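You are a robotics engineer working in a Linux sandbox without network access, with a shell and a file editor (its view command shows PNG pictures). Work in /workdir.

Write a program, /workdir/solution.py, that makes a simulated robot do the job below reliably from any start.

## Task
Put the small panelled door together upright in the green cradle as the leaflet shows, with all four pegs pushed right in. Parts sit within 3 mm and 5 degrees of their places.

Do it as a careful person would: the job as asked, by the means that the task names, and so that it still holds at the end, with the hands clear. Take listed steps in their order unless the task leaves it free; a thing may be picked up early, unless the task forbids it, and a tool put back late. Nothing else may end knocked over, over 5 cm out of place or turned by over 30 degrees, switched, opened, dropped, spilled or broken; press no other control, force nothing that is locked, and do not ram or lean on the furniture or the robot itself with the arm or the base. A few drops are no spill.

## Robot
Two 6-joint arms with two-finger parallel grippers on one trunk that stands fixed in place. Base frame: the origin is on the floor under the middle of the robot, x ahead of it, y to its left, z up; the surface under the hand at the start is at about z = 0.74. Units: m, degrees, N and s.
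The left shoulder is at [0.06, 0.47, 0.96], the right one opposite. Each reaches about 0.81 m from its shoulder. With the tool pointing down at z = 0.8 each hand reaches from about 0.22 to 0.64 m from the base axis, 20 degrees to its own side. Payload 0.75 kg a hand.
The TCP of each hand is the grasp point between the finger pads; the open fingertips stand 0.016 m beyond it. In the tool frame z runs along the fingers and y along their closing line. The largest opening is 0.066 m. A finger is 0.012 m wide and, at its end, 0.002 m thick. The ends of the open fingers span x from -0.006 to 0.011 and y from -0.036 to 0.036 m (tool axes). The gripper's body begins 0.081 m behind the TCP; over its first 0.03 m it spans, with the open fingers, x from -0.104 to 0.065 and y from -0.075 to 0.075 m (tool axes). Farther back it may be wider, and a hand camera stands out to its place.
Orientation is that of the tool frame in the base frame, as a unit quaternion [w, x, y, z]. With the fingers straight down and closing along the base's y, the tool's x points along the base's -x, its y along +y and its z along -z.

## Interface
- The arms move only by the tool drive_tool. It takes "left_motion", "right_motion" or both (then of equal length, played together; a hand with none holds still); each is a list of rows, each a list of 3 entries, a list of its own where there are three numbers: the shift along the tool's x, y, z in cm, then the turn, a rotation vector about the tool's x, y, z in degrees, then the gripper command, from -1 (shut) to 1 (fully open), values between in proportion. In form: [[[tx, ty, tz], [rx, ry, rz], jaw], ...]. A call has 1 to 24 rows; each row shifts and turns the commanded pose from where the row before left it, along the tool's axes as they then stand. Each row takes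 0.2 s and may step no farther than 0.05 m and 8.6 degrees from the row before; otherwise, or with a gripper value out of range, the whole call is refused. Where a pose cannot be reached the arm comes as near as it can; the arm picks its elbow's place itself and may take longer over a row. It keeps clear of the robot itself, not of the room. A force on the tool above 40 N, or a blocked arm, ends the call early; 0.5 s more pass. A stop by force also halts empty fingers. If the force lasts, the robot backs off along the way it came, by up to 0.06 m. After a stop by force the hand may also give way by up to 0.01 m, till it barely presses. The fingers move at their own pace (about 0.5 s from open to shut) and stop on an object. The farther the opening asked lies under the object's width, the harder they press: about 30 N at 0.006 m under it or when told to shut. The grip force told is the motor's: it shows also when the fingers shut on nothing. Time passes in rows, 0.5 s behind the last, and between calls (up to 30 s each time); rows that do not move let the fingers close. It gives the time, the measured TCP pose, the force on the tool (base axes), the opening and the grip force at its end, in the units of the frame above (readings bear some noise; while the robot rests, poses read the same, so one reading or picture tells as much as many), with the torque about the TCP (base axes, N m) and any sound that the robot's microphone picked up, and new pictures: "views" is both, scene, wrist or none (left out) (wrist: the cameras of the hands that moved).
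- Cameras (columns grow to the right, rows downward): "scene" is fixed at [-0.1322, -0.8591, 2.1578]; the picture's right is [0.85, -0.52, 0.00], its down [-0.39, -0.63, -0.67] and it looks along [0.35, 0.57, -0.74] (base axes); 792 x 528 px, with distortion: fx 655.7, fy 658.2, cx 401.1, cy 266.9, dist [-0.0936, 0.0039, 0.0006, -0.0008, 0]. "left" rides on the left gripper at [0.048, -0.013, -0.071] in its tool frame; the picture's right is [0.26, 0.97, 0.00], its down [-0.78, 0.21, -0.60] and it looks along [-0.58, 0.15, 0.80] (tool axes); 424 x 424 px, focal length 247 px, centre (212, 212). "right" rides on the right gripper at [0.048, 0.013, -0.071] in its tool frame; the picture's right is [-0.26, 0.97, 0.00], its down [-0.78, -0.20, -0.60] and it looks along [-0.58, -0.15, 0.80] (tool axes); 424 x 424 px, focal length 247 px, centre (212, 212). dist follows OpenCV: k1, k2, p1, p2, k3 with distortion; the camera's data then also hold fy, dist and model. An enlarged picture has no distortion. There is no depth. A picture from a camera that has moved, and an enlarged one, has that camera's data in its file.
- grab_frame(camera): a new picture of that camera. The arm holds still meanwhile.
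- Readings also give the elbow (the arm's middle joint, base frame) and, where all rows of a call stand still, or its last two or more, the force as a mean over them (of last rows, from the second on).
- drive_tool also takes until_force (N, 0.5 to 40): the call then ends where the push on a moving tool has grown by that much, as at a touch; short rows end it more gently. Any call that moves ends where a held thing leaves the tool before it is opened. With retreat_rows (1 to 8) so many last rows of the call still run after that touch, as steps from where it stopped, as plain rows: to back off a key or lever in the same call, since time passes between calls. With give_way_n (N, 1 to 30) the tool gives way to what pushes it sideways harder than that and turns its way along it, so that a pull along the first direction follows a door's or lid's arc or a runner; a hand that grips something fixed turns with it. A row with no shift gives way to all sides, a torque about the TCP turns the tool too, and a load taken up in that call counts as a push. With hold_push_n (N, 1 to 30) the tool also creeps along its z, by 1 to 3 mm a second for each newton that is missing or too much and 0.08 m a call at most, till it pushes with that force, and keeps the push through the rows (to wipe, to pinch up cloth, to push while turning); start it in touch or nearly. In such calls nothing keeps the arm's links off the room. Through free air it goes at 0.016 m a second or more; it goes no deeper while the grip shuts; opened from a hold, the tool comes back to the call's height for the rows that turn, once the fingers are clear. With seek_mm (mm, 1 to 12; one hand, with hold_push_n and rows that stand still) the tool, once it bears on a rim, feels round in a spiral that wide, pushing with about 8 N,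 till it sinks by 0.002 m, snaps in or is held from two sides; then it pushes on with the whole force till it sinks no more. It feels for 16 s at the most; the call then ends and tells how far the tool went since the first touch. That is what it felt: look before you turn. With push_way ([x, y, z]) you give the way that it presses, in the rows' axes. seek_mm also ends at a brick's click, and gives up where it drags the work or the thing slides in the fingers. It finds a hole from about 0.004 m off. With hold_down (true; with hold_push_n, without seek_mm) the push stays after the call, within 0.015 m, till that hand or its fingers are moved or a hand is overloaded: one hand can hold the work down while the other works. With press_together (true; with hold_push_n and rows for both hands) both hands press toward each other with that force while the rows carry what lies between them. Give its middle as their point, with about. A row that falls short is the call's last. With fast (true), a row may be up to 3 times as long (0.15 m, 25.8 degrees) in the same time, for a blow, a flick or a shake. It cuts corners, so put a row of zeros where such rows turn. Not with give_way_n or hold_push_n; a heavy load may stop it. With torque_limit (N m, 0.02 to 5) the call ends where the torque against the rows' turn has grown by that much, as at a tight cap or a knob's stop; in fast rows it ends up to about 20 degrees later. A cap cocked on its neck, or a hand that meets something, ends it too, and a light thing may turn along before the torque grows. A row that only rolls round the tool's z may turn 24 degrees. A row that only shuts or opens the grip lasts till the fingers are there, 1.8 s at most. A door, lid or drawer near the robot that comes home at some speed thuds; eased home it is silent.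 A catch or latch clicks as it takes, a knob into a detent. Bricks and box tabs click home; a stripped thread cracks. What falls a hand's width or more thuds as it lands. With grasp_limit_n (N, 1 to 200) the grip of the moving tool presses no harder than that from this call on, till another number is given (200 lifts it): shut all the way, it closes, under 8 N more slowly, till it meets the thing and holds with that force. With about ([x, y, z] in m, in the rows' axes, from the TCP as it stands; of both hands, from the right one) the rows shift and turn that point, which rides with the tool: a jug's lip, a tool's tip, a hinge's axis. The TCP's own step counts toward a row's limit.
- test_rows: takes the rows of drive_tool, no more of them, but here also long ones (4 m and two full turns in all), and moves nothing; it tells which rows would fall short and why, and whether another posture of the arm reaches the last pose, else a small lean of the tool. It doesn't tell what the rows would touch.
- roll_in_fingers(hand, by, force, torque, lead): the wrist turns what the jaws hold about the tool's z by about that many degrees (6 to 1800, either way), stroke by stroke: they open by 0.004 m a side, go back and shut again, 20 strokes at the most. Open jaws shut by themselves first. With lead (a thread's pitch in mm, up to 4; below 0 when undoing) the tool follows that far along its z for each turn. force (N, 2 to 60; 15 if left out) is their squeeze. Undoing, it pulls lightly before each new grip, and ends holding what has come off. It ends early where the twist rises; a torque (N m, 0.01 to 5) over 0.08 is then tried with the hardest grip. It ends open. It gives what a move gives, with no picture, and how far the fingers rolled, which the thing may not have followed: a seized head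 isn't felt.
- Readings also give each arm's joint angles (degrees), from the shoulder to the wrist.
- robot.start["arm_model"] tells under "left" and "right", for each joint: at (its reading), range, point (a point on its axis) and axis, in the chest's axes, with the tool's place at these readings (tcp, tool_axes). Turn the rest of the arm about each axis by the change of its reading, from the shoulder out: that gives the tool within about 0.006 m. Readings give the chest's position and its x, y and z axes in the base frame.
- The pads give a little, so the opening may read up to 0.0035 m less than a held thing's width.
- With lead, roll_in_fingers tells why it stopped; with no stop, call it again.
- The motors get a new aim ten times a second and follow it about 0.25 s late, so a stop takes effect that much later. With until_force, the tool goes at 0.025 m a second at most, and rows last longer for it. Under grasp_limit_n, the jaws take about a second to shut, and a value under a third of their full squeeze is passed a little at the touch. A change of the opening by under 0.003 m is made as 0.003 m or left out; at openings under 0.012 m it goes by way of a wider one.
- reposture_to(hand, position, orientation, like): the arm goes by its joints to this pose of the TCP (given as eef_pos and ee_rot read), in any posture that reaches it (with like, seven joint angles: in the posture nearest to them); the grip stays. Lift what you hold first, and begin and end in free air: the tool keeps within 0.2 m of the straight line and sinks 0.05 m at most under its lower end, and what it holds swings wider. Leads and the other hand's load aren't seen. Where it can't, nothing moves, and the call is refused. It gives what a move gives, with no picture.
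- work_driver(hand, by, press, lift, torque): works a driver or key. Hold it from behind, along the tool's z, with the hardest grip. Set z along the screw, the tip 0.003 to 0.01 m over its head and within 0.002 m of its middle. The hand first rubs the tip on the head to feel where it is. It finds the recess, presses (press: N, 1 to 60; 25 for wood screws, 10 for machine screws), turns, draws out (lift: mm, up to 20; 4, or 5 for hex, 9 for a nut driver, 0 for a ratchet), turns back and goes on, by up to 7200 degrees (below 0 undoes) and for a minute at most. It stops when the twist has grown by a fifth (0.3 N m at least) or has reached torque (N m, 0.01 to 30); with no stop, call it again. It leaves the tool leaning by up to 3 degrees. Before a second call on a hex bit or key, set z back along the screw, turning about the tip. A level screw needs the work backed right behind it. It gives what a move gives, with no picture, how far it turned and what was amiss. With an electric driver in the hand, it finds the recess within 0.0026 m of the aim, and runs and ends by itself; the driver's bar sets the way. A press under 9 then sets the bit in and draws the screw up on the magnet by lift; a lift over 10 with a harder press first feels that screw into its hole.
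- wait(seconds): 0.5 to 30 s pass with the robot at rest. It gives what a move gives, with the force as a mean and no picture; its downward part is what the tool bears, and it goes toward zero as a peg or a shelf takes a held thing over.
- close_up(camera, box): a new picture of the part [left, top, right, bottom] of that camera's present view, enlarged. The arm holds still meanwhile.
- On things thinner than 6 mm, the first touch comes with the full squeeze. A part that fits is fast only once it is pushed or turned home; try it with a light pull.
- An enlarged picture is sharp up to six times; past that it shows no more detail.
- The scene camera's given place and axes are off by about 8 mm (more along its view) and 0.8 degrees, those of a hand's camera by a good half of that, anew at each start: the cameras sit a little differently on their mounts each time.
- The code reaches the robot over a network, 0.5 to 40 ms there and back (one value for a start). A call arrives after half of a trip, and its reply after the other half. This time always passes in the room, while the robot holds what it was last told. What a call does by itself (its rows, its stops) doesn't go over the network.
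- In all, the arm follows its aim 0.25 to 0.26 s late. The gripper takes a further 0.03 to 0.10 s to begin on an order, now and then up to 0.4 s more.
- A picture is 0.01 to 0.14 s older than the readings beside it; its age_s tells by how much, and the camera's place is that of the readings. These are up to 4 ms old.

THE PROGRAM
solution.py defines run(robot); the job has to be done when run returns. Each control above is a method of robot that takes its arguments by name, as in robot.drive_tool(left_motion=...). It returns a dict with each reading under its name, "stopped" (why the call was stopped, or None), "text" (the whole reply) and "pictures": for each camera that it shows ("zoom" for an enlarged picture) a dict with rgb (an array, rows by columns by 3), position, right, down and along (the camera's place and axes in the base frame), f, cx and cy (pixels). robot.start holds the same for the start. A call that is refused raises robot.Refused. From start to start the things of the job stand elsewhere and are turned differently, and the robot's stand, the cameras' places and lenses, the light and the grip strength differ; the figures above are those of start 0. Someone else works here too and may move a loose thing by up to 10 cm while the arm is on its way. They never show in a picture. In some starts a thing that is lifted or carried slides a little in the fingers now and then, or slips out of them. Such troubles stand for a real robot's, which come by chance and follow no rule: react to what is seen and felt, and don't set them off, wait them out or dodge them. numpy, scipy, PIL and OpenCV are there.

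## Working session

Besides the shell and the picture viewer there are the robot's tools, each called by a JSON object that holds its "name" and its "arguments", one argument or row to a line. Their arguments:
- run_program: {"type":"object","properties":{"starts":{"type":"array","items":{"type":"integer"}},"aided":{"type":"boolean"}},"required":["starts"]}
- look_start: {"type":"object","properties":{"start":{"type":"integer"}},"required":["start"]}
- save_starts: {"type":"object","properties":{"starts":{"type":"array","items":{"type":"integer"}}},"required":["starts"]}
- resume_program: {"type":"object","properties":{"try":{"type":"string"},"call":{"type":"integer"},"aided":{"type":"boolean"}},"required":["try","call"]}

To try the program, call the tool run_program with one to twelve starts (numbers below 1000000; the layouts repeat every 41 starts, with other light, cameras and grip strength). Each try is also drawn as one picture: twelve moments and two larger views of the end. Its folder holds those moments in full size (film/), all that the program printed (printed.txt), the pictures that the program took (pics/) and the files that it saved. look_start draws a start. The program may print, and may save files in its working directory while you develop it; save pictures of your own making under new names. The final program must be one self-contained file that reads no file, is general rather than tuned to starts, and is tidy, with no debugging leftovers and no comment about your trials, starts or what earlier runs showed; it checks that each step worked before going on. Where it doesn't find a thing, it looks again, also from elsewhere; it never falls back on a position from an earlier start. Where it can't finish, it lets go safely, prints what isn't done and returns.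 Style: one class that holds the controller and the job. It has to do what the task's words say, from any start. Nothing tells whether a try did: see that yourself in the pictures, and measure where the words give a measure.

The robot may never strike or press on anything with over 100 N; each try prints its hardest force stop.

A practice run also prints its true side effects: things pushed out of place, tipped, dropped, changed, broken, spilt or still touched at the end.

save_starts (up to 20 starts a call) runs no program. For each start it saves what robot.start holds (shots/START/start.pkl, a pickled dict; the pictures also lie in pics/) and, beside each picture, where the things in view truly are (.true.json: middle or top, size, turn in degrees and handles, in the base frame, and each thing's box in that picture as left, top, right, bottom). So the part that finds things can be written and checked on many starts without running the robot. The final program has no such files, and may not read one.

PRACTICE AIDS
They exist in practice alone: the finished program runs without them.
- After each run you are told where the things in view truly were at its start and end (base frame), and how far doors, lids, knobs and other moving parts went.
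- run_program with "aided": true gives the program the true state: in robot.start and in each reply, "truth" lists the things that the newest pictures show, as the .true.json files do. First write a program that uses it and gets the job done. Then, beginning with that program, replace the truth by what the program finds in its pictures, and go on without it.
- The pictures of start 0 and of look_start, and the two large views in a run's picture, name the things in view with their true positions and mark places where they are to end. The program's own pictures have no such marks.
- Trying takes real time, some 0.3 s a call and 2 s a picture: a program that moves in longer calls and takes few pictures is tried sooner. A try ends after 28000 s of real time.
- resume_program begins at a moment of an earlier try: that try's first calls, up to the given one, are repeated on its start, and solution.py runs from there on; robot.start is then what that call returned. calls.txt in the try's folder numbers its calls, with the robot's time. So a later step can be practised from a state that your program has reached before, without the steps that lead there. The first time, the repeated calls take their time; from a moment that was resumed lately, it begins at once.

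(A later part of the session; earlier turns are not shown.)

View /workdir/m.png

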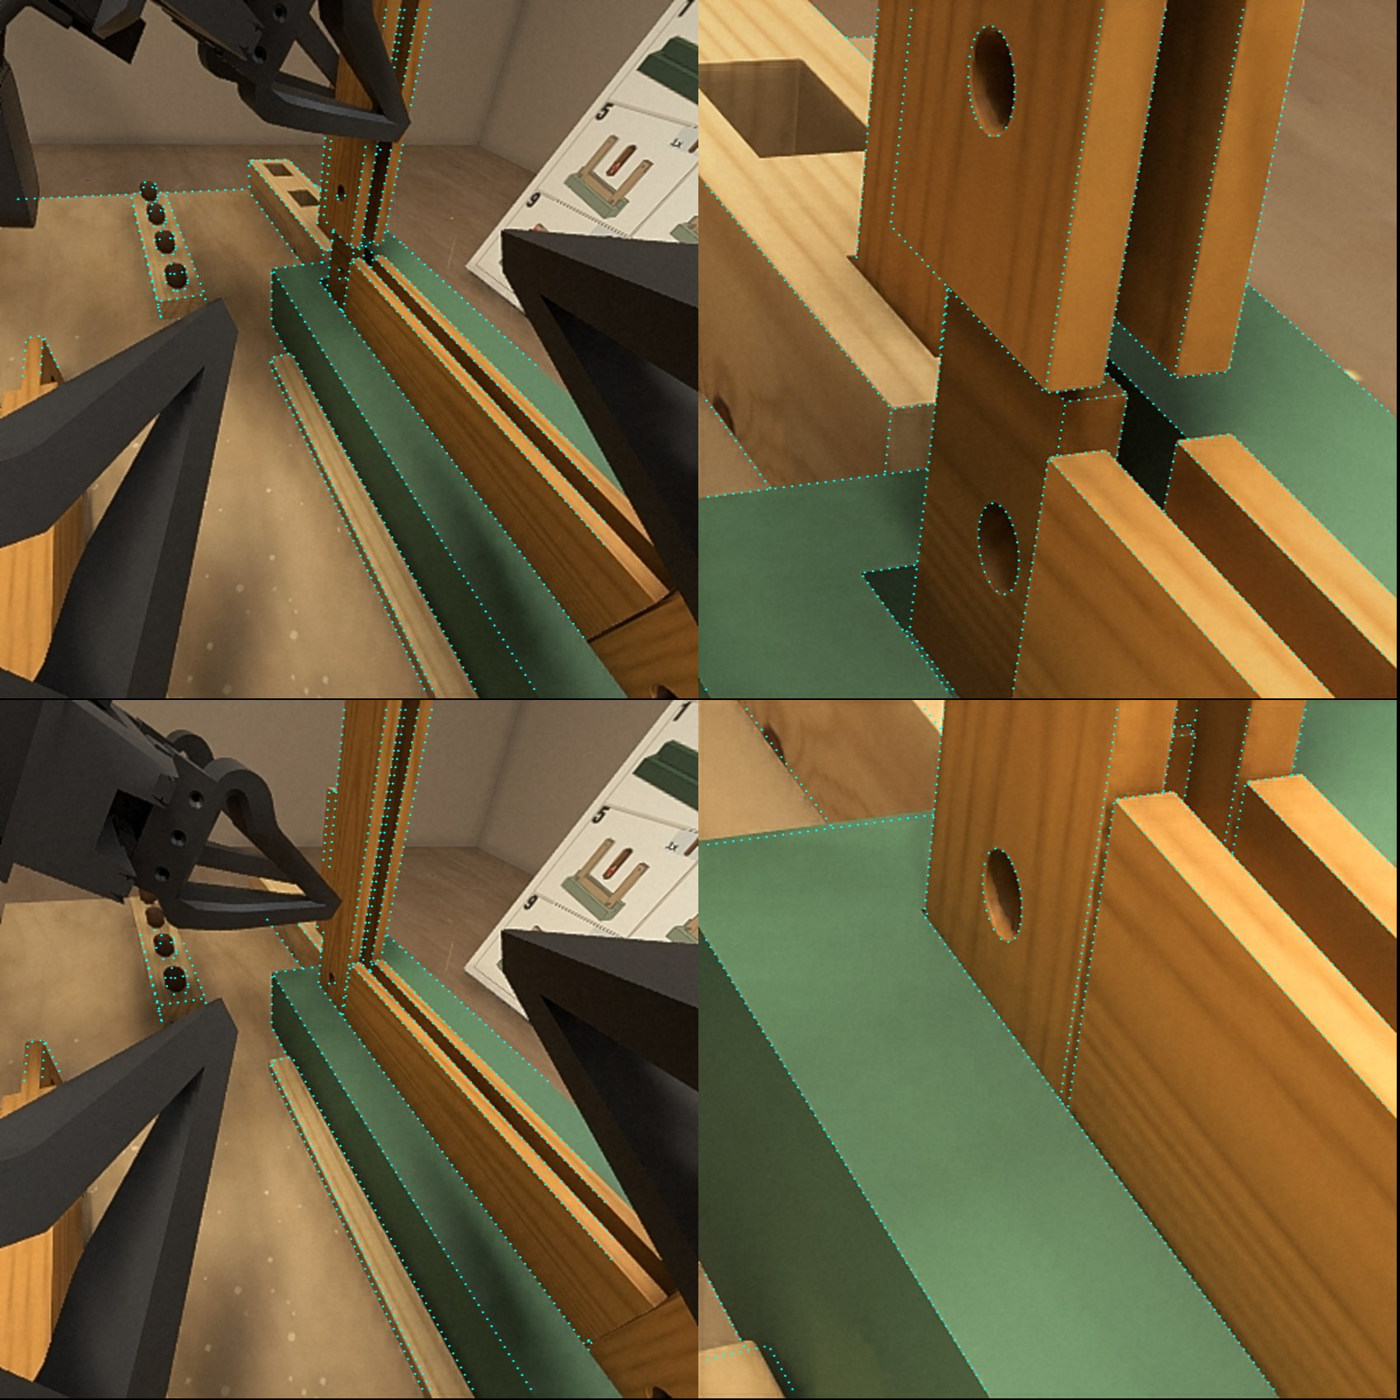

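```bash
cd /workdir/dev; ls; wc -l src/*.py; cat src/a_geo.py src/b_kit.py
```

```text
ba.pk
ba.py
base.py
cal.pk
cal1.py
cal1.txt
cal2.py
cal3.py
e1.py
e2.py
e3.py
e4.py
e5.py
e6.py
fb.py
he.pk
kin.py
lib0.py
look.py
mk.sh
model0.py
mont.py
params.pk
sol.py
src
t1.py
t2.py
t3.py
t_board.py
t_fit.py
t_fit2.py
t_plan.py
tail.py
vis0.py
x1.py
x2.py
x3.py
x4.py
x5.py
  211 src/a_geo.py
  113 src/b_kit.py
  115 src/c_vis.py
  300 src/d_ctl.py
  203 src/e_see.py
   34 src/f_start.py
  110 src/g_plan.py
  130 src/h_hand.py
   64 src/i_job.py
 1280 total
"""Puts the panelled door together in its cradle.

Lengths are in mm, joint angles in degrees and twists in mm and radians. Unless a name says
otherwise, a pose is a 4 x 4 matrix in the frame of the kit's board: the origin lies on the board
under the middle of the cradle, x points away from the robot, y to its left and z up.
"""
import heapq
import itertools
from types import SimpleNamespace as Bag

import cv2
import numpy as np
from scipy.spatial.transform import Rotation

X, Y, Z = 0, 1, 2


# ---------------------------------------------------------------- poses

def pose_of(rotation, position):
    rotation, position = np.asarray(rotation, float), np.asarray(position, float)
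    pose = np.zeros(np.broadcast_shapes(rotation.shape[:-2], position.shape[:-1]) + (4, 4))
    pose[..., :3, :3], pose[..., :3, 3], pose[..., 3, 3] = rotation, position, 1
    return pose


def shift(x=0.0, y=0.0, z=0.0):
    return pose_of(np.eye(3), np.stack(np.broadcast_arrays(x, y, z), -1))


def turn(axis, degrees):
    angle = np.radians(degrees)
    pose = np.tile(np.eye(4), np.shape(angle) + (1, 1))
    i, j = (axis + 1) % 3, (axis + 2) % 3
    pose[..., i, i] = pose[..., j, j] = np.cos(angle)
    pose[..., j, i], pose[..., i, j] = np.sin(angle), -np.sin(angle)
    return pose


def inv(pose):
    back = np.swapaxes(pose[..., :3, :3], -1, -2)
    return pose_of(back, -(back @ pose[..., :3, 3:])[..., 0])


def apply(pose, points):
    """Moves points (..., 3); a stack of poses gives a stack of results."""
    points = np.asarray(points, float)
    moved = points.reshape(-1, 3) @ np.swapaxes(pose[..., :3, :3], -1, -2) + pose[..., None, :3, 3]
    return moved.reshape(pose.shape[:-2] + points.shape)


def motion(twist):
    twist = np.asarray(twist, float)
    rotation = Rotation.from_rotvec(twist[..., 3:].reshape(-1, 3)).as_matrix()
    return pose_of(rotation.reshape(twist.shape[:-1] + (3, 3)), twist[..., :3])


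def twist_of(pose):
    vector = Rotation.from_matrix(pose[..., :3, :3].reshape(-1, 3, 3)).as_rotvec()
    return np.concatenate([pose[..., :3, 3], vector.reshape(pose.shape[:-2] + (3,))], -1)


def six(mm, degrees):
    """A twist from lengths and angles, each given as one number or as three."""
    return np.concatenate([np.broadcast_to(mm, 3), np.radians(np.broadcast_to(degrees, 3))])


def adjoint(pose):
    """Carries a twist from the frame of the pose to the frame in which the pose is given."""
    rotation = pose[:3, :3]
    return np.block([[rotation, np.cross(pose[:3, 3], rotation.T).T], [np.zeros((3, 3)), rotation]])


def norm(vectors):
    return np.linalg.norm(vectors, axis=-1)


def unit(vectors):
    return vectors / (norm(vectors)[..., None] + 1e-12)


def grid(*axes):
    return np.array(list(itertools.product(*axes)), float).T


# ---------------------------------------------------------------- convex blocks of eight corners

def box(x0, x1, y0, y1, z0, z1):
    return grid((x0, x1), (y0, y1), (z0, z1)).T


def face_normals(blocks):
    a, b, c, d = np.array([[0, 1, 3, 2], [4, 5, 7, 6], [0, 1, 5, 4], [2, 3, 7, 6], [0, 2, 6, 4], [1, 3, 7, 5]]).T
    normals = unit(np.cross(blocks[:, c] - blocks[:, a], blocks[:, d] - blocks[:, b]))
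    outward = (blocks[:, a] + blocks[:, c]) / 2 - blocks.mean(1, keepdims=True)
    return normals * np.sign((normals * outward).sum(-1, keepdims=True))


def separation(first, second, axes):
    """The distance between paired blocks along the best of their given axes; below 0 they overlap."""
    a, b = (np.ascontiguousarray((blocks @ axes.transpose(0, 2, 1)).transpose(1, 0, 2)) for blocks in (first, second))
    return np.maximum(a.min(0) - b.max(0), b.min(0) - a.max(0)).max(1)


def clearance(moving, fixed, enough):
    """For each set of moving blocks (n, m, 8, 3), the gap to the fixed ones, between 0 and enough."""
    corners = np.ascontiguousarray(moving.transpose(2, 3, 0, 1))
    low, high = corners.min(0)[..., None], corners.max(0)[..., None]
    rough = np.maximum(low - fixed.max(1).T[:, None, None], fixed.min(1).T[:, None, None] - high).max(0)
    gaps = np.full(len(moving), float(enough))
    n, m, k = np.nonzero(rough < enough)
    order = np.argsort(rough[n, m, k])
    for some in np.array_split(order, len(order) // 1500 + 1):
        some = some[np.maximum(rough[n[some], m[some], k[some]], 0) < gaps[n[some]]]
        first, second = moving[n[some], m[some]], fixed[k[some]]
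        gap = separation(first, second, np.concatenate([face_normals(first), face_normals(second)], 1))
        close = gap < gaps[n[some]]
        edges = [blocks[:, [1, 3, 5, 7, 2, 4]] - blocks[:, [0, 2, 4, 6, 0, 0]] for blocks in (first[close], second[close])]
        crossed = unit(np.cross(edges[0][:, :, None], edges[1][:, None, [0, 4, 5]]).reshape(-1, 18, 3) + 1e-6)
        gap[close] = np.maximum(gap[close], separation(first[close], second[close], crossed))
        np.minimum.at(gaps, n[some], np.maximum(gap, 0))
    return gaps


def hidden(eye, points, blocks, grown=-0.03):
    """Tells for each point whether a block stands between it and the eye."""
    result = np.zeros(len(points), bool)
    rays = (points - eye).astype(np.float32)
    centres = blocks.mean(1) - eye
    radii = norm(blocks - blocks.mean(1, keepdims=True)).max(1) + abs(grown)
    along = unit(rays) @ centres.T
    ray, block = np.nonzero((norm(centres) ** 2 - along ** 2 < radii ** 2) & (along > -radii))
    normals = face_normals(blocks)
    room = ((blocks - eye) @ normals.transpose(0, 2, 1)).max(1) + grown
    slope = np.einsum('nfi,ni->nf', normals[block], rays[ray]) + 1e-9
    reach = room[block] / slope
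    enter = np.where(slope < 0, reach, 0).max(1, initial=0)
    leave = np.where(slope > 0, reach, 1).min(1, initial=1)
    result[ray[enter < leave]] = True
    return result


# ---------------------------------------------------------------- the arms

UPPER_ARM, FOREARM, HAND, CRANK = 305.9, 300.0, 199.7, 11.31
JOINT_LOW = np.array([-120, -70, CRANK + 13, -168, 12, -170])
JOINT_HIGH = np.array([120, 67, 150, 168, 116, 170])
JOINT_LEVER = np.array([11.0, 11.0, 8.0, 4.0, 4.0, 2.5])
FULL_OPENING = 66.0
FINGERTIP = np.array([2.5, 0.0, 16.0])


def links(q):
    """The frames after each of the six joints, from the shoulder; the last one is the tool's."""
    q = np.moveaxis(np.asarray(q, float), -1, 0)
    steps = [turn(Z, q[0]), turn(Y, q[1] + CRANK), shift(z=UPPER_ARM) @ turn(Y, q[2] - CRANK),
             shift(z=FOREARM) @ turn(Z, q[3]), turn(Y, q[4]), turn(Z, q[5]) @ shift(z=HAND)]
    return np.stack(list(itertools.accumulate(steps, np.matmul)), -3)


def forward(q):
    return links(q)[..., 5, :, :]


def inverse(tool):
    """The joint angles for tool poses given from the shoulder; out of reach the elbow is straight."""
    wrist = tool[..., :3, 3] - HAND * tool[..., :3, 2]
    bend = np.arccos(np.clip((norm(wrist) ** 2 - UPPER_ARM ** 2 - FOREARM ** 2) / (2 * UPPER_ARM * FOREARM), -1, 1))
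    lean = (np.arctan2(norm(wrist[..., :2]), wrist[..., 2])
            - np.arctan2(FOREARM * np.sin(bend), UPPER_ARM + FOREARM * np.cos(bend)))
    waist = np.arctan2(wrist[..., 1], wrist[..., 0])
    rest = inv(turn(Z, np.degrees(waist)) @ turn(Y, np.degrees(lean + bend))) @ tool
    q = [waist, lean, bend, np.arctan2(rest[..., 1, 2], rest[..., 0, 2]),
         np.arccos(np.clip(rest[..., 2, 2], -1, 1)), np.arctan2(rest[..., 2, 1], -rest[..., 2, 0])]
    return np.degrees(np.stack(q, -1)) + [0, -CRANK, CRANK, 0, 0, 0]


def jacobian(q, point=None):
    """The twist of a point of the hand (by default the TCP) per degree of each joint."""
    frames = links(q)
    axes = np.stack([frames[..., joint, :3, axis] for joint, axis in enumerate((Z, Y, Y, Z, Y, Z))], -2)
    place = apply(frames[..., 5, :, :], np.zeros(3) if point is None else point)
    speeds = np.cross(axes, place[..., None, :] - frames[..., :3, 3])
    return np.radians(np.swapaxes(np.concatenate([speeds, axes], -1), -1, -2))


def gravity(q, load=0.0):
    """The torques in N m that the links' weights and a load in kg put on the joints."""
    hand = -9.81e-3 * np.degrees(0.65 * jacobian(q, [-10, 0, -100]) + load * jacobian(q))[..., Z, :]
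    upper, fore = np.sin(np.radians(q[..., 1] + CRANK)), np.sin(np.radians(q[..., 1] + q[..., 2]))
    hand[..., 1] += 3.8 * upper + 1.32 * fore
    hand[..., 2] += 1.32 * fore
    return hand


def hand_blocks(side, opening):
    """The hand in its tool frame: the two fingers first, then the body and the camera."""
    finger = np.array([[-26, 3, -50], [-2.5, 0, 16.3], [-15, 30, -50], [-2.5, 2, 16.3],
                       [31, 3, -50], [7.5, 0, 16.3], [21, 30, -50], [7.5, 2, 16.3]]) + [0, opening / 2, 0]
    root, lens = box(-26, 31, opening / 2 - 8, opening / 2 + 30, -72, -50), -13 * side
    return np.array([finger, finger * [1, -1, 1], root, root * [1, -1, 1],
                     box(-22, 22, -76, 76, -101, -70), box(-34, 34, -76, 76, -102, -88),
                     box(-31, 31, -31, 31, -228, -100), box(-106, -54, -24, 24, -145, -104),
                     box(-56, -28, -22, 22, -139, -118), box(36, 68, lens - 25, lens + 25, -112, -64)])


def camera_mount(side):
    axes = np.array([[0.256 * side, 0.9666, 0], [-0.776, 0.205 * side, -0.5965], [-0.5765, 0.1535 * side, 0.8026]])
    return pose_of(Rotation.from_matrix(axes.T).as_matrix(), [48, -13 * side, -71])


# ---------------------------------------------------------------- the kit

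def ring(centre, axis, radius):
    angles = np.linspace(0, 2 * np.pi, 17)
    points = np.tile(np.array(centre, float), (17, 1))
    points[:, (axis + 1) % 3] += radius * np.cos(angles)
    points[:, (axis + 2) % 3] += radius * np.sin(angles)
    return np.stack([points[:-1], points[1:]], 1)


def joinery(boxes, cuts=(), holes=(), hull=None, doubt=0.06):
    """A shape made of boxes less cuts: its edges, its solid blocks and a simpler hull."""
    boxes, cuts = (np.array(item, float).reshape(-1, 3, 2) for item in (boxes, cuts))
    ticks = [np.unique(np.concatenate([boxes, cuts])[:, axis]) for axis in range(3)]
    middles = np.stack(np.meshgrid(*[(t[1:] + t[:-1]) / 2 for t in ticks], indexing='ij'), -1)[..., None, :]
    in_box, in_cut = (((middles > b[:, :, 0]) & (middles < b[:, :, 1])).all(-1).any(-1) for b in (boxes, cuts))
    solid = in_box & ~in_cut
    edges = [edge for centre in holes for edge in ring(centre, X, HOLE_RADIUS)]
    for axis in range(3):
        i, j = (axis + 1) % 3, (axis + 2) % 3
        cells = np.pad(solid.transpose(i, j, axis), 1).astype(int)
        around = cells[1:, 1:] + cells[1:, :-1] + cells[:-1, 1:] + cells[:-1, :-1]
        for count in (1, 3):
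            change = np.diff((around == count).astype(int), axis=2)
            for (a, b, start), (_, _, end) in zip(np.argwhere(change == 1), np.argwhere(change == -1)):
                edge = np.zeros((2, 3))
                edge[:, i], edge[:, j], edge[:, axis] = ticks[i][a], ticks[j][b], ticks[axis][[start, end]]
                edges.append(edge)
    blocks, uncovered = [], solid.copy()
    for low in np.argwhere(solid):
        if uncovered[tuple(low)]:
            high = low + 1
            for axis in (Z, Y, X):
                while (high[axis] < solid.shape[axis]
                       and solid[tuple(map(slice, low, high + np.eye(3, dtype=int)[axis]))].all()):
                    high[axis] += 1
            uncovered[tuple(map(slice, low, high))] = False
            blocks.append(box(*[ticks[axis][end[axis]] for axis in range(3) for end in (low, high)]))
    return Bag(edges=np.array(edges), blocks=np.array(blocks), rods=(), doubt=doubt,
               hull=np.array([box(*item.ravel()) for item in (boxes if hull is None else np.array(hull))]))


def turned(rods, rings):
    """A shape turned about z: rods are (from, to, radius) and rings are (height, radius)."""
    cores = np.array([box(-0.9 * r, 0.9 * r, -0.37 * r, 0.37 * r, low, high) for low, high, r in rods])
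    return Bag(edges=np.concatenate([ring((0, 0, z), Z, r) for z, r in rings]), rods=rods, doubt=0.1,
               blocks=apply(turn(Z, np.arange(0, 180, 45)), cores).reshape(-1, 8, 3),
               hull=np.array([box(-r, r, -r, r, low, high) for low, high, r in rods]))


def rail(height, groove):
    return joinery([(-10, 10, -88.6, 88.6, 0, height), (-3.45, 3.45, -125, 125, 0, height)],
                   [(-3.85, 3.85, -98, 98, *groove)],
                   [(x, y, height / 2) for x in (-3.45, 3.45) for y in (-HOLE_Y, HOLE_Y)])


HOLE_Y, HOLE_RADIUS = 107.0, 4.85
SHAPES = {
    'board': joinery([(-210, 109.5, -389.5, 389.5, -18, 0), (17, 63, 177, 381, 0, 34.6), (-46, 66, -350, -190, 0, 24.5),
                      (-105.4, -75, 169.4, 351, 0, 15.8), (-49.7, -35.5, -102, 102, 0, 8),
                      (-25, 25, 145.5, 160, 0, 8), (-25, 25, -160, -145.5, 0, 8)], doubt=0.3),
    'cradle': joinery([(-35, 35, -145, 145, 0, 45), (10.45, 35, -145, 145, 0, 75)],
                      [(-10.45, 10.45, -125.5, 125.5, 36, 80)]),
    'bottom rail': rail(44, (35, 45)),
    'top rail': rail(36, (-1, 9)),
    'stile': joinery([(-10, 10, -17.9, 17.9, 0, 209.9)],
                     [(-3.85, 3.85, -20, 20, 173.5, 211), (-3.85, 3.85, -20, 20, -1, 44.5),
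                      (-3.85, 3.85, -20, -8.9, -1, 211), (-3.85, 3.85, 8.9, 20, -1, 211)],
                     [(x, 0, z) for x in (-10, 10) for z in (22, 192)]),
    'muntin': joinery([(-10, -3.85, -15, 15, 8.4, 137.4), (3.85, 10, -15, 15, 8.4, 137.4), (-3.5, 3.5, -6, 6, 0, 145.8),
                       (-3.85, 3.85, -6, 6, 8.4, 137.4)], hull=[(-10, 10, -15, 15, 8.4, 137.4), (-3.5, 3.5, -6, 6, 0, 145.8)]),
    'panel': joinery([(-3.2, 3.2, -22.35, 22.35, 0, 145.9)], doubt=0.15),
    'peg': turned([(1, 16, 4.5), (16, 29.5, 7)], [(1, 4.5), (16, 7), (29.5, 7)]),
}
KIT_PLACES = [('cradle', 0, 0), ('bottom rail', -100, 0), ('top rail', -165, 0), ('stile', 40, 350), ('stile', 40, 275),
              ('muntin', 40, 205), *[('panel', x, y) for x in (-30, 50) for y in (-225, -315)],
              *[('peg', -90, y) for y in (335, 285, 235, 185)]]
ROOM = np.array([box(-270, 600, -1500, 700, -200, -19), box(-900, 600, 625, 900, -200, 900),
                 box(185, 400, -260, 300, -19, 290), box(-270, 600, -1500, -560, -19, 50)])


WEIGHTS = {'bottom rail': 0.11, 'top rail': 0.09, 'stile': 0.075, 'muntin': 0.045, 'panel': 0.03, 'peg': 0.002}
WRIST_FOCUS, WRIST_SIZE = 246.9, 424



def grips(kind, axis, width, xs, ys, zs):
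    """Tool poses in a part's frame with the fingertips at given spots, closing along an axis, and their costs."""
    x, y, z, angle, flip = grid(xs, ys, zs, np.arange(0, 360, 7.5), (0, 180))
    across = (turn(Z, 90), np.eye(4), turn(X, 90))[axis]
    tools = shift(x, y, z) @ turn(axis, angle) @ across @ turn(Z, flip) @ shift(*-FINGERTIP)
    hull = SHAPES[kind].hull
    pad = grid(np.arange(-2, 8, 1.5), [width / 2 - 0.3], np.arange(15.5, 5, -1.5)).T
    pad = apply(tools, pad)[:, :, None]
    covered = ((pad > hull.min(1)) & (pad < hull.max(1))).all(-1).any(-1).sum(-1)
    usable = (covered >= 8) & (clearance(apply(tools, hand_blocks(0, width)[2:]), hull, 8) >= 8)
    return Bag(tools=tools[usable], width=width, costs=12 / covered[usable])


ALONG_RAIL = (-45, -30, -15, 0, 15, 30, 45)
GRIPS = {
    'bottom rail': [grips('bottom rail', X, 20, [0], ALONG_RAIL, (12, 24, 36, 39)),
                    grips('bottom rail', Z, 44, (-7, 7), (-30, 0, 30), [22])],
    'top rail': [grips('top rail', X, 20, [0], ALONG_RAIL, (9, 18, 27)),
                 grips('top rail', Z, 36, (-7, 7), (-30, 0, 30), [18])],
    'stile': [grips('stile', X, 20, [0], (-8, 0, 8), range(55, 175, 20)),
              grips('stile', Y, 35.8, (-8, 8), [0], range(55, 175, 20))],
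    'muntin': [grips('muntin', X, 20, [0], [0], range(45, 135, 20)),
               grips('muntin', Y, 30, (-8, 8), [0], range(45, 135, 20))],
    'panel': [grips('panel', X, 6.5, [0], (-10, 0, 10), (45, 65, 85, 105, 125, 138)),
              grips('panel', Y, 44.7, (-5, -3, 3, 5), [0], (45, 73, 100, 120, 132, 143, 145))],
    'peg': [grips('peg', Y, 14, (-2, 0, 2), [0], (20, 23))],
}
```

```bash
cd /workdir/dev; cat src/c_vis.py src/d_ctl.py
```

```text
# ---------------------------------------------------------------- pictures

def view_of(picture):
    """A picture without distortion, its logarithm, and the camera's reported pose in the base frame."""
    rgb, f = picture['rgb'], picture['f']
    centre = np.array([picture['cx'], picture['cy']]) - 0.5
    if picture.get('dist') is not None:
        given, wanted = (np.array([[f, 0, centre[0]], [0, fy, centre[1]], [0, 0, 1]]) for fy in (picture['fy'], f))
        rgb = cv2.undistort(rgb, given, np.array(picture['dist'], float), None, wanted)
    axes = Rotation.from_matrix(np.array([picture['right'], picture['down'], picture['along']]).T).as_matrix()
    return Bag(rgb=rgb, image=cv2.GaussianBlur(np.log(rgb.astype(np.float32) + 20), (0, 0), 0.7), f=f, centre=centre,
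               size=np.array(rgb.shape[1::-1]), reported=pose_of(axes, np.array(picture['position']) * 1000), maps={})


def project(view, points):
    """The pixels of points given in the camera's frame."""
    return view.centre + view.f * points[..., :2] / np.maximum(points[..., 2:], 1e-3)


def image_normals(points, directions):
    along = unit(directions[..., :2] * points[..., 2:] - points[..., :2] * directions[..., 2:])
    return np.stack([-along[..., 1], along[..., 0]], -1)


def outline(view, shape, pose, step):
    """Points every step pixels along a shape's edges, for its pose in the camera's frame.

    Gives them with their directions in the shape's own frame, and the number of each one's edge.
    """
    edges, eye = [shape.edges], inv(pose)[:3, 3]
    for low, high, radius in shape.rods:
        side = radius * unit(np.array([-eye[1], eye[0], 0]))
        edges.append([[sign * side + [0, 0, z] for z in (low, high)] for sign in (1, -1)])
    edges = np.concatenate(edges)
    seen = apply(pose, edges)
    first, last = np.zeros(len(edges)), np.ones(len(edges))
    for border in ([view.f, 0, view.centre[0] - 3], [-view.f, 0, view.size[0] - 4 - view.centre[0]],
                   [0, view.f, view.centre[1] - 3], [0, -view.f, view.size[1] - 4 - view.centre[1]]):
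        a, b = (seen @ border).T
        cross = a / np.where(a == b, 1e-9, a - b)
        first = np.where(a < 0, np.maximum(first, np.where(b < 0, 2, cross)), first)
        last = np.where((b < 0) & (a >= 0), np.minimum(last, cross), last)
    start, end = (seen[:, 0] + t[:, None] * (seen[:, 1] - seen[:, 0]) for t in (first, last))
    length = norm(project(view, start) - project(view, end)) * (last > first)
    counts = (length / step + np.arange(len(edges)) * 0.618 % 0.9).astype(int)
    number = np.repeat(np.arange(len(edges)), counts)
    share = (np.arange(len(number)) - (np.cumsum(counts) - counts)[number] + 0.5) / counts[number]
    share = share * start[number, 2] / (share * start[number, 2] + (1 - share) * end[number, 2])
    directions = edges[number, 1] - edges[number, 0]
    share = first[number] + share * (last - first)[number]
    return edges[number, 0] + share[:, None] * directions, unit(directions), number


def find_edges(view, pixels, normals, radii):
    """How far along its normal the likeliest edge lies from each pixel, and whether there is one."""
    reach = int(np.ceil(radii.max()))
    steps = np.arange(-reach - 2, reach + 3)
    line = pixels[:, None] + steps[:, None] * normals[:, None]
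    colour = 0
    for aside in range(-2, 3):
        spots = (line + aside * normals[:, None, ::-1] * [1, -1]).astype(np.float32)
        colour = colour + cv2.remap(view.image, spots[..., 0], spots[..., 1], cv2.INTER_LINEAR,
                                    borderMode=cv2.BORDER_REPLICATE)
    slope = norm(colour[:, 2:] - colour[:, :-2]) / 10
    before, here, after, steps = slope[:, :-2], slope[:, 1:-1], slope[:, 2:], steps[2:-2]
    peaks = (here >= before) & (here > after) & (here > 0.02) & (abs(steps) <= radii[:, None] + 0.5)
    merit = peaks * np.sqrt(np.minimum(here, 0.3)) * np.exp(-0.5 * (steps / (0.6 * radii[:, None])) ** 2)
    best = (np.arange(len(merit)), merit.argmax(1))
    between = 0.5 * (before[best] - after[best]) / np.minimum(before[best] - 2 * here[best] + after[best], -1e-9)
    return steps[best[1]] + between, merit[best] > 0


def edge_maps(view, blur):
    """For eight directions, how much more of an edge there is near each pixel than is usual around it."""
    if blur not in view.maps:
        dx, dy = (cv2.Sobel(view.image, cv2.CV_32F, *order) / 8 for order in ((1, 0), (0, 1)))
        slopes = [norm(dx * np.cos(a) + dy * np.sin(a)).astype(np.float32) for a in np.arange(8) * np.pi / 8]
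        maps = []
        for k, slope in enumerate(slopes):
            edge = np.clip(slope - slopes[k - 4] - 0.005, 0, 0.06) / 0.06
            edge = cv2.GaussianBlur(cv2.dilate(edge, np.ones((2 * int(blur / 2) + 1,) * 2)), (0, 0), blur * 0.7)
            maps.append(np.pad(edge - 0.5 * cv2.blur(edge, (31, 31)), 1))
        view.maps[blur] = np.array(maps)
    return view.maps[blur]


def match(view, points, directions, poses, blur):
    """How well edge points fit the picture for each of many poses in the camera's frame."""
    maps, scores = edge_maps(view, blur), []
    points, directions = points.astype(np.float32), directions.astype(np.float32)
    for some in np.array_split(poses.astype(np.float32), 1 + len(poses) * len(points) // 300000):
        axes = some[:, :3, :3].transpose(0, 2, 1)
        seen, ahead = points @ axes + some[:, None, :3, 3], directions @ axes
        along = ahead[..., :2] * seen[..., 2:] - seen[..., :2] * ahead[..., 2:]
        way = np.rint(np.arctan2(along[..., 0], -along[..., 1]) * 8 / np.pi).astype(int) % 8
        pixels = np.clip(project(view, seen) + 1.5, 0, view.size + 1).astype(int)
        scores.append(maps[way, pixels[..., 1], pixels[..., 0]].mean(1))
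    return np.concatenate(scores)


def hunt(view, points, directions, place, spread, random, count=3000):
    """The twist, of about the covariance spread, at which place(twists) makes the edge points fit best."""
    keep = random.permutation(len(points))[:250]
    points, directions, root = points[keep], directions[keep], np.linalg.cholesky(spread)
    draws = random.normal(size=(count, 6)) * random.uniform(0.3, 1.5, (count, 1))
    moved = project(view, apply(place(draws[:100] @ root.T), points)) - project(view, apply(place(np.zeros(6)), points))
    pixels = np.median(norm(moved)) + 0.5
    for blur in [b for b in (8, 4) if b < pixels / 2.5] + [2, 1]:
        scores = match(view, points, directions, place(draws @ root.T), blur) - 0.001 * norm(draws) ** 2
        best = draws[np.argsort(-scores)[:40]]
        scatter = random.normal(size=(40, count // 60, 6)) * min(0.5, 0.8 * blur / pixels)
        draws = np.concatenate([best, (best[:, None] + scatter).reshape(-1, 6)])
    return best[0] @ root.T


# ---------------------------------------------------------------- the robot

TABLE_HEIGHT = 740.0
POINTING_DOWN = turn(Y, 180)
ROBOT_STAND = box(-400, 160, -700, 700, 0, 850)
MODEL_DOUBT = np.concatenate([six(25, 1.2), np.full(6, 3.0), six(3, 0.25)])
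BACK_OFF, TAKING_SPARE, LEAVING_SPARE = 36.0, 5.0, 3.0
HANDOVER_COST = 2.0
ROW_UNITS = six(10, 1)
JOINT_SETS = np.array(list(itertools.product((0, 1), repeat=6))[1:])

# What each joint's aim must lie beyond its place, in degrees: a constant, a share of the gravity
# torque, and the same two for the friction against its way of moving. These are learnt as it moves.
SLACK = np.array([[0, 0, 0.22, 0], [-0.2, -0.14, 0.13, 0.085], [-0.1, -0.05, 0.27, 0.03],
                  [0, 0, 0.14, 0], [0, -0.3, 0.12, 0], [0, 0, 0.3, 0]])
SLACK_DOUBT = np.array([[0.2, 0.01, 0.08, 0.01], [0.3, 0.08, 0.15, 0.03], [0.3, 0.1, 0.12, 0.04],
                        [0.2, 0.5, 0.08, 0.1], [0.2, 0.4, 0.08, 0.1], [0.2, 0.5, 0.1, 0.1]])


class DoorBuilder:
    """Sees the kit, drives the two arms and does the job."""

    def __init__(self, robot):
        self.robot = robot
        self.random = np.random.default_rng(0)
        self.base = np.eye(4)
        self.parts = [Bag(kind=kind, shape=SHAPES[kind], pose=shift(x, y), arm=None, lost=False, fitted=False, support=None)
                      for kind, x, y in [('board', 0, 0)] + KIT_PLACES]
        doubts = [six(1e-3, 1e-4) if part.kind == 'board' else
                  six((1.5, 1.5, 0.05), (0.03, 0.03, 0.6)) if 'rail' in part.kind else
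                  six((0.4, 0.4, 0.05), (0.02, 0.02, 0.15)) if part.kind == 'cradle' else
                  six((0.4, 0.4, 0.1), 0.5) for part in self.parts]
        self.spread = np.diag(np.concatenate(doubts) ** 2)
        for number, part in enumerate(self.parts):
            part.slots = slice(6 * number, 6 * number + 6)
        self.arms = []
        for name, side in (('left', 1), ('right', -1)):
            shoulder = np.add(robot.start['chest position'], robot.start['arm_model'][name]['point'][1]) * 1000
            self.arms.append(Bag(
                name=name, side=side, signs=np.array([-side, 1, 1, -side, 1, -side]), shoulder=shift(*shoulder),
                mount=camera_mount(side), model=np.zeros(18), spread=np.diag(MODEL_DOUBT ** 2), sightings=[],
                slack=SLACK.copy(), slack_spread=np.eye(4) * SLACK_DOUBT[:, None] ** 2,
                jaw=FULL_OPENING, part=None, grip=None, in_step=False))
        self.read(robot.start)
        for arm in self.arms:
            arm.aim, arm.command = arm.q, forward(arm.q)

    # ------------------------------------------------------------ where the arms are

    def read(self, reply):
        """Takes in the readings; the finer tool pose sharpens the rounded joint angles."""
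        for arm in self.arms:
            q = np.array(reply[arm.name + '_joint angles'])[[0, 1, 3, 4, 5, 6]] * arm.signs
            rotation = Rotation.from_quat(np.roll(reply[arm.name + '_ee_rot'], -1)).as_matrix()
            told = inv(arm.shoulder) @ pose_of(rotation, np.array(reply[arm.name + '_eef_pos']) * 1000)
            weights = 1 / six(0.04, 0.035)
            system = np.vstack([jacobian(q) * weights[:, None], np.eye(6) / 0.03])
            misfit = np.concatenate([self.error(forward(q), told) * weights, np.zeros(6)])
            arm.q = q + np.linalg.lstsq(system, misfit, rcond=None)[0]
            arm.opening = reply[arm.name + '_grip_width'] * 1000
            if arm.part:
                arm.part.pose = self.tool(arm) @ arm.grip
        return reply

    @staticmethod
    def error(pose, goal, point=np.zeros(3)):
        """The shift of a point and the turn, in the common axes, that lead from a pose to a goal."""
        return np.concatenate([apply(goal, point) - apply(pose, point), twist_of(goal @ inv(pose))[3:]])

    def other(self, arm):
        return self.arms[arm is self.arms[0]]

    def root(self, arm, model=None):
        return self.base @ arm.shoulder @ motion((arm.model if model is None else model)[:6])

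    def tool(self, arm, q=None, model=None):
        """The true tool pose, by the arm's learnt base pose and joint offsets."""
        model = arm.model if model is None else model
        return self.root(arm, model) @ forward((arm.q if q is None else q) + model[6:12])

    def lens(self, arm, model=None):
        return arm.mount @ motion((arm.model if model is None else model)[12:])

    def joints(self, arm, tool):
        return inverse(inv(self.root(arm)) @ tool) - arm.model[6:12]

    def headroom(self, arm, tool):
        """The least distance of any joint from its limit at a tool pose; below 0 it is out of reach."""
        q = self.joints(arm, tool)
        room = np.minimum(q - JOINT_LOW, JOINT_HIGH - q)
        room[..., 2] = np.minimum(room[..., 2], room[..., 2] + arm.model[8])
        return room.min(-1)

    def calibrate(self, arm):
        """Fits the arm's base pose, joint offsets and camera mount to all its sightings of the board."""
        q, seen, weights = (np.array(column) for column in zip(*arm.sightings))

        def misfit(model):
            cameras = self.tool(arm, q, model) @ self.lens(arm, model)
            return (weights @ twist_of(inv(seen) @ cameras)[..., None])[..., 0]

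        trust = np.ones(len(q))
        for _ in range(4):
            now = misfit(arm.model)
            slopes = np.stack([misfit(arm.model + step) - now for step in np.diag(MODEL_DOUBT * 1e-4)], -1) * 1e4
            system = (slopes * trust[:, None, None]).reshape(-1, 18)
            spread = np.linalg.inv(system.T @ system + np.eye(18))
            change = -spread @ (system.T @ (now * trust[:, None]).ravel() + arm.model / MODEL_DOUBT)
            arm.model = arm.model + change * MODEL_DOUBT
            trust = 1 / np.sqrt(1 + (misfit(arm.model) ** 2).sum(1) / 20)
        arm.spread = spread * np.outer(MODEL_DOUBT, MODEL_DOUBT)

    # ------------------------------------------------------------ driving

    def slack_terms(self, arm, q, way):
        torque = gravity(q, WEIGHTS[arm.part.kind] if arm.part else 0)
        return np.stack(np.broadcast_arrays(1, torque, way, way * abs(torque)), -1)

    def aim_for(self, arm, q, way):
        """The aim under which joints that move in the given ways (-1, 0 or 1) come to rest at q."""
        return q + (self.slack_terms(arm, q, way) * arm.slack).sum(-1)

    def learn_slack(self, arm, start, aim, way, noise):
        """Updates the slack of the joints that were pulled along by an aim."""
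        moved = (arm.q - start) * way > 0.015
        terms = self.slack_terms(arm, arm.q, way)
        surprise = aim - self.aim_for(arm, arm.q, way) + np.where(moved, 0, 0.015 * way)
        for joint in np.flatnonzero(way):
            spread = arm.slack_spread[joint] + np.diag([0.01, 0, 0.008, 0]) ** 2
            gain = spread @ terms[joint] / (terms[joint] @ spread @ terms[joint] + noise ** 2)
            arm.slack[joint] += gain * np.clip(surprise[joint], -0.6, 0.6)
            arm.slack_spread[joint] = spread - np.outer(gain, terms[joint] @ spread)

    def send(self, arm, aims, **options):
        """Plays joint aims as rows; tells whether they all ran."""
        chain = [arm.aim]
        for aim in aims:
            step = twist_of(inv(forward(chain[-1])) @ forward(aim))
            count = int(max(norm(step[:3]) / 44, np.degrees(norm(step[3:])) / 7.8)) + 1
            chain.extend(np.linspace(chain[-1], aim, count + 1)[1:])
        rows, arm.aim = [], chain[-1]
        for pose in forward(np.array(chain[1:])):
            step = np.round(twist_of(inv(arm.command) @ pose) / ROW_UNITS, 2)
            arm.command = arm.command @ motion(step * ROW_UNITS)
            rows.append([step[:3].tolist(), step[3:].tolist(), round(2 * arm.jaw / FULL_OPENING - 1, 2)])
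        for first in range(0, len(rows), 24):
            reply = self.read(self.robot.drive_tool(**{arm.name + '_motion': rows[first:first + 24]}, **options))
            if reply['stopped'] or 'short' in reply['text']:
                arm.aim, arm.command, arm.in_step = arm.q, forward(arm.q), False
                return False
        return True

    def follow(self, arm, path, pace, touching=False):
        """Leads the arm through joint angles at pace mm a row and leaves it resting without strain."""
        start, points = arm.q, [arm.q]
        for goal in path:
            step = twist_of(inv(forward(points[-1])) @ forward(goal))
            length = max(norm(step[:3]), 230 * norm(step[3:]), 0.4 * abs((goal - points[-1]) * JOINT_LEVER).max())
            points.extend(np.linspace(points[-1], goal, int(length / pace) + 2)[1:])
        if pace > 6:
            points[-1:] = [points[-2] + share * (points[-1] - points[-2]) for share in (0.65, 0.9, 1)]
        points = np.array(points)
        steps = np.diff(points, axis=0)
        ways = np.sign(steps) * (abs(steps) > 0.002)
        aims = self.aim_for(arm, points, np.vstack([ways[:1], ways]))
        done = self.send(arm, [*aims, aims[-1], aims[-1], aims[-1] if touching else self.aim_for(arm, points[-1], 0)])
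        travel = norm((arm.q - start) * JOINT_LEVER)
        arm.slack_spread[:, 0, 0] += min(0.08, travel / 1500) ** 2
        if arm.part:
            self.loosen(arm.part, six(min(0.3, 0.04 + travel / 300), min(0.08, 0.01 + travel / 1000)), self.tool(arm))
        if done and not touching:
            self.learn_slack(arm, points[-2] if len(steps) < 3 else start, aims[-1],
                             ways[-1] * ((points[-1] - start) * ways[-1] > 0), 0.015 + 0.02 * min(pace, travel, 8))
        return done

    def line(self, arm, start, goal, point=np.zeros(3)):
        """Joint angles that take a point of the hand straight from one tool pose to another."""
        step = self.error(start, goal, point)
        shares = np.linspace(0, 1, int(norm(step[:3]) / 12 + norm(step[3:]) * 15) + 2)[1:, None]
        about = apply(start, point)
        return self.joints(arm, shift(*about) @ motion(shares * step) @ shift(*-about) @ start)

    def glide(self, arm, goal, pace=5.0, point=np.zeros(3), touching=False):
        return self.follow(arm, self.line(arm, self.tool(arm), goal, point), pace, touching)

    def slopes(self, arm, point):
        """The twist of a point of the hand, in the common axes, per degree of each joint."""
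        return np.kron(np.eye(2), self.root(arm)[:3, :3]) @ jacobian(arm.q + arm.model[6:12], point)

    def nudge(self, arm, goal, tolerance, point, touching=False):
        """Moves the fewest and finest joints that bring a point of the hand to a goal close by."""
        error = self.error(self.tool(arm), goal, point) / tolerance
        slopes = self.slopes(arm, point) / tolerance[:, None] * JOINT_SETS[:, None]
        squares = slopes.transpose(0, 2, 1) @ slopes
        nudges = np.linalg.solve(squares + 0.1 * np.eye(6), (error @ slopes)[..., None])
        left = ((error - (slopes @ nudges)[..., 0]) ** 2).sum(1) + 0.03 ** 2 * np.trace(squares, axis1=1, axis2=2)
        return self.follow(arm, [arm.q + nudges[left.argmin(), :, 0]], 1.5, touching)

    def settle(self, arm, goal, tolerance, point=np.zeros(3), rounds=4, touching=False):
        """Nudges the arm until a point of the hand is within tolerance of a goal; tells whether it is."""
        for remaining in range(rounds, -1, -1):
            if abs(self.error(self.tool(arm), goal, point) / tolerance).max() < 1:
                return True
            if not remaining or not self.nudge(arm, goal, tolerance, point, touching):
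                return False

    def set_jaw(self, arm, opening, **options):
        opening = float(np.clip(opening, 0, FULL_OPENING))
        if opening != arm.jaw:
            arm.jaw = opening
            self.send(arm, [arm.aim] * 4, **options)

    def get_in_step(self, arm, q):
        """Goes to joint angles by naming the pose outright, after which the robot's aim is known."""
        pose = arm.shoulder @ forward(q)
        self.read(self.robot.reposture_to(
            hand=arm.name, position=(pose[:3, 3] / 1000).tolist(), like=np.insert(q * arm.signs, 2, 0).tolist(),
            orientation=np.roll(Rotation.from_matrix(pose[:3, :3]).as_quat(), 1).tolist()))
        arm.aim, arm.command, arm.in_step = q, forward(q), True

    # ------------------------------------------------------------ finding a way

    def body(self, arm, q=None, opening=None, loaded=True):
        """The blocks of the hand, the arm's links and the part it holds, for any stack of joint angles."""
        frames = self.root(arm) @ links((arm.q if q is None else q) + arm.model[6:12])
        hand = hand_blocks(arm.side, arm.opening if opening is None else opening)
        blocks = [apply(frames[..., 5, :, :], hand),
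                  apply(frames[..., 2, :, :], [box(-36, 36, -42, 42, -40, FOREARM + 25)]),
                  apply(frames[..., 1, :, :], [box(-70, 40, -45, 45, 0, UPPER_ARM)])]
        if arm.part and loaded:
            blocks.append(apply(frames[..., 5, :, :] @ arm.grip, arm.part.shape.hull))
        return np.concatenate(blocks, -3)

    def things(self, without=()):
        """The blocks of the room and of all parts that no hand holds."""
        blocks = [apply(part.pose, part.shape.hull) for part in self.parts
                  if not part.arm and not part.lost and not any(part is item for item in without)]
        return np.concatenate([ROOM, apply(self.base, [ROBOT_STAND]), *blocks])

    def route(self, arm, goal, margin):
        """Joint angles that lead to a goal clear of everything, or None."""
        fixed = np.concatenate([self.things(), self.body(self.other(arm))])
        ends = np.array([arm.q, goal])
        at_ends = clearance(self.body(arm, ends), fixed, margin)

        def free(q):
            from_ends = norm((q[:, None] - ends) * JOINT_LEVER)
            needed = np.minimum(margin, (at_ends + 0.15 * from_ends).min(1)) - 1.5
            return clearance(self.body(arm, q), fixed, margin) >= needed

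        def passable(a, b):
            return free(np.linspace(a, b, int(norm((a - b) * JOINT_LEVER) / 14) + 3)[1:-1]).all()

        if passable(*ends):
            return [goal]
        for count in (150, 500):
            share = np.clip(self.random.uniform(-0.5, 1.5, (count, 1)), 0, 1)
            offsets = self.random.uniform((-1, -0.6, -0.1), (0.2, 0.6, 1), (count, 3)) * self.random.uniform(30, 220, (count, 1))
            tools = shift(*offsets.T) @ self.tool(arm, arm.q + share * (goal - arm.q))
            nodes = np.clip(self.joints(arm, tools), JOINT_LOW + [0, 0, 5, 0, 0, 0], JOINT_HIGH)
            nodes = np.vstack([ends, nodes[free(nodes)][:count // 3]])
            lengths = norm((nodes[:, None] - nodes) * JOINT_LEVER) + 20
            waiting, before, checks = [(0, 0, 0, -1)], {}, 0
            while waiting and checks < 2 * count:
                _, length, node, parent = heapq.heappop(waiting)
                if node in before:
                    continue
                checks += 1
                if parent < 0 or passable(nodes[parent], nodes[node]):
                    before[node] = parent
                    if node == 1:
                        way = [1]
                        while before[way[0]]:
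                            way.insert(0, before[way[0]])
                        return nodes[way]
                    for onward in set(range(len(nodes))) - set(before):
                        so_far = length + lengths[node, onward]
                        heapq.heappush(waiting, (so_far + 2 * lengths[onward, 1], so_far, onward, node))
        return None

    def move(self, arm, goal, give_way=True):
        """Takes the arm through free air to joint angles; tells whether it got there."""
        margin = 22 if len(arm.sightings) > 2 else 55
        if not arm.in_step:
            self.get_in_step(arm, self.aim_for(arm, arm.q, 0))
        other = self.other(arm)
        in_the_way = clearance(self.body(arm, goal[None]), self.body(other), margin)[0] < margin
        path = None if in_the_way and not other.part else self.route(arm, goal, margin)
        if path is None and not other.part and give_way:
            self.move(other, self.rest_joints(other), False)
        for share in (1, 0.5):
            path = self.route(arm, goal, margin * share) if path is None else path
        return path is not None and all(self.follow(arm, [q], 20 if arm.part else 30) for q in path)

    def rest_joints(self, arm):
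        return inverse(shift(230, 20 * arm.side, 160) @ POINTING_DOWN)

    def park(self, arm):
        return abs(arm.q - self.rest_joints(arm)).max() < 3 or self.move(arm, self.rest_joints(arm))
```

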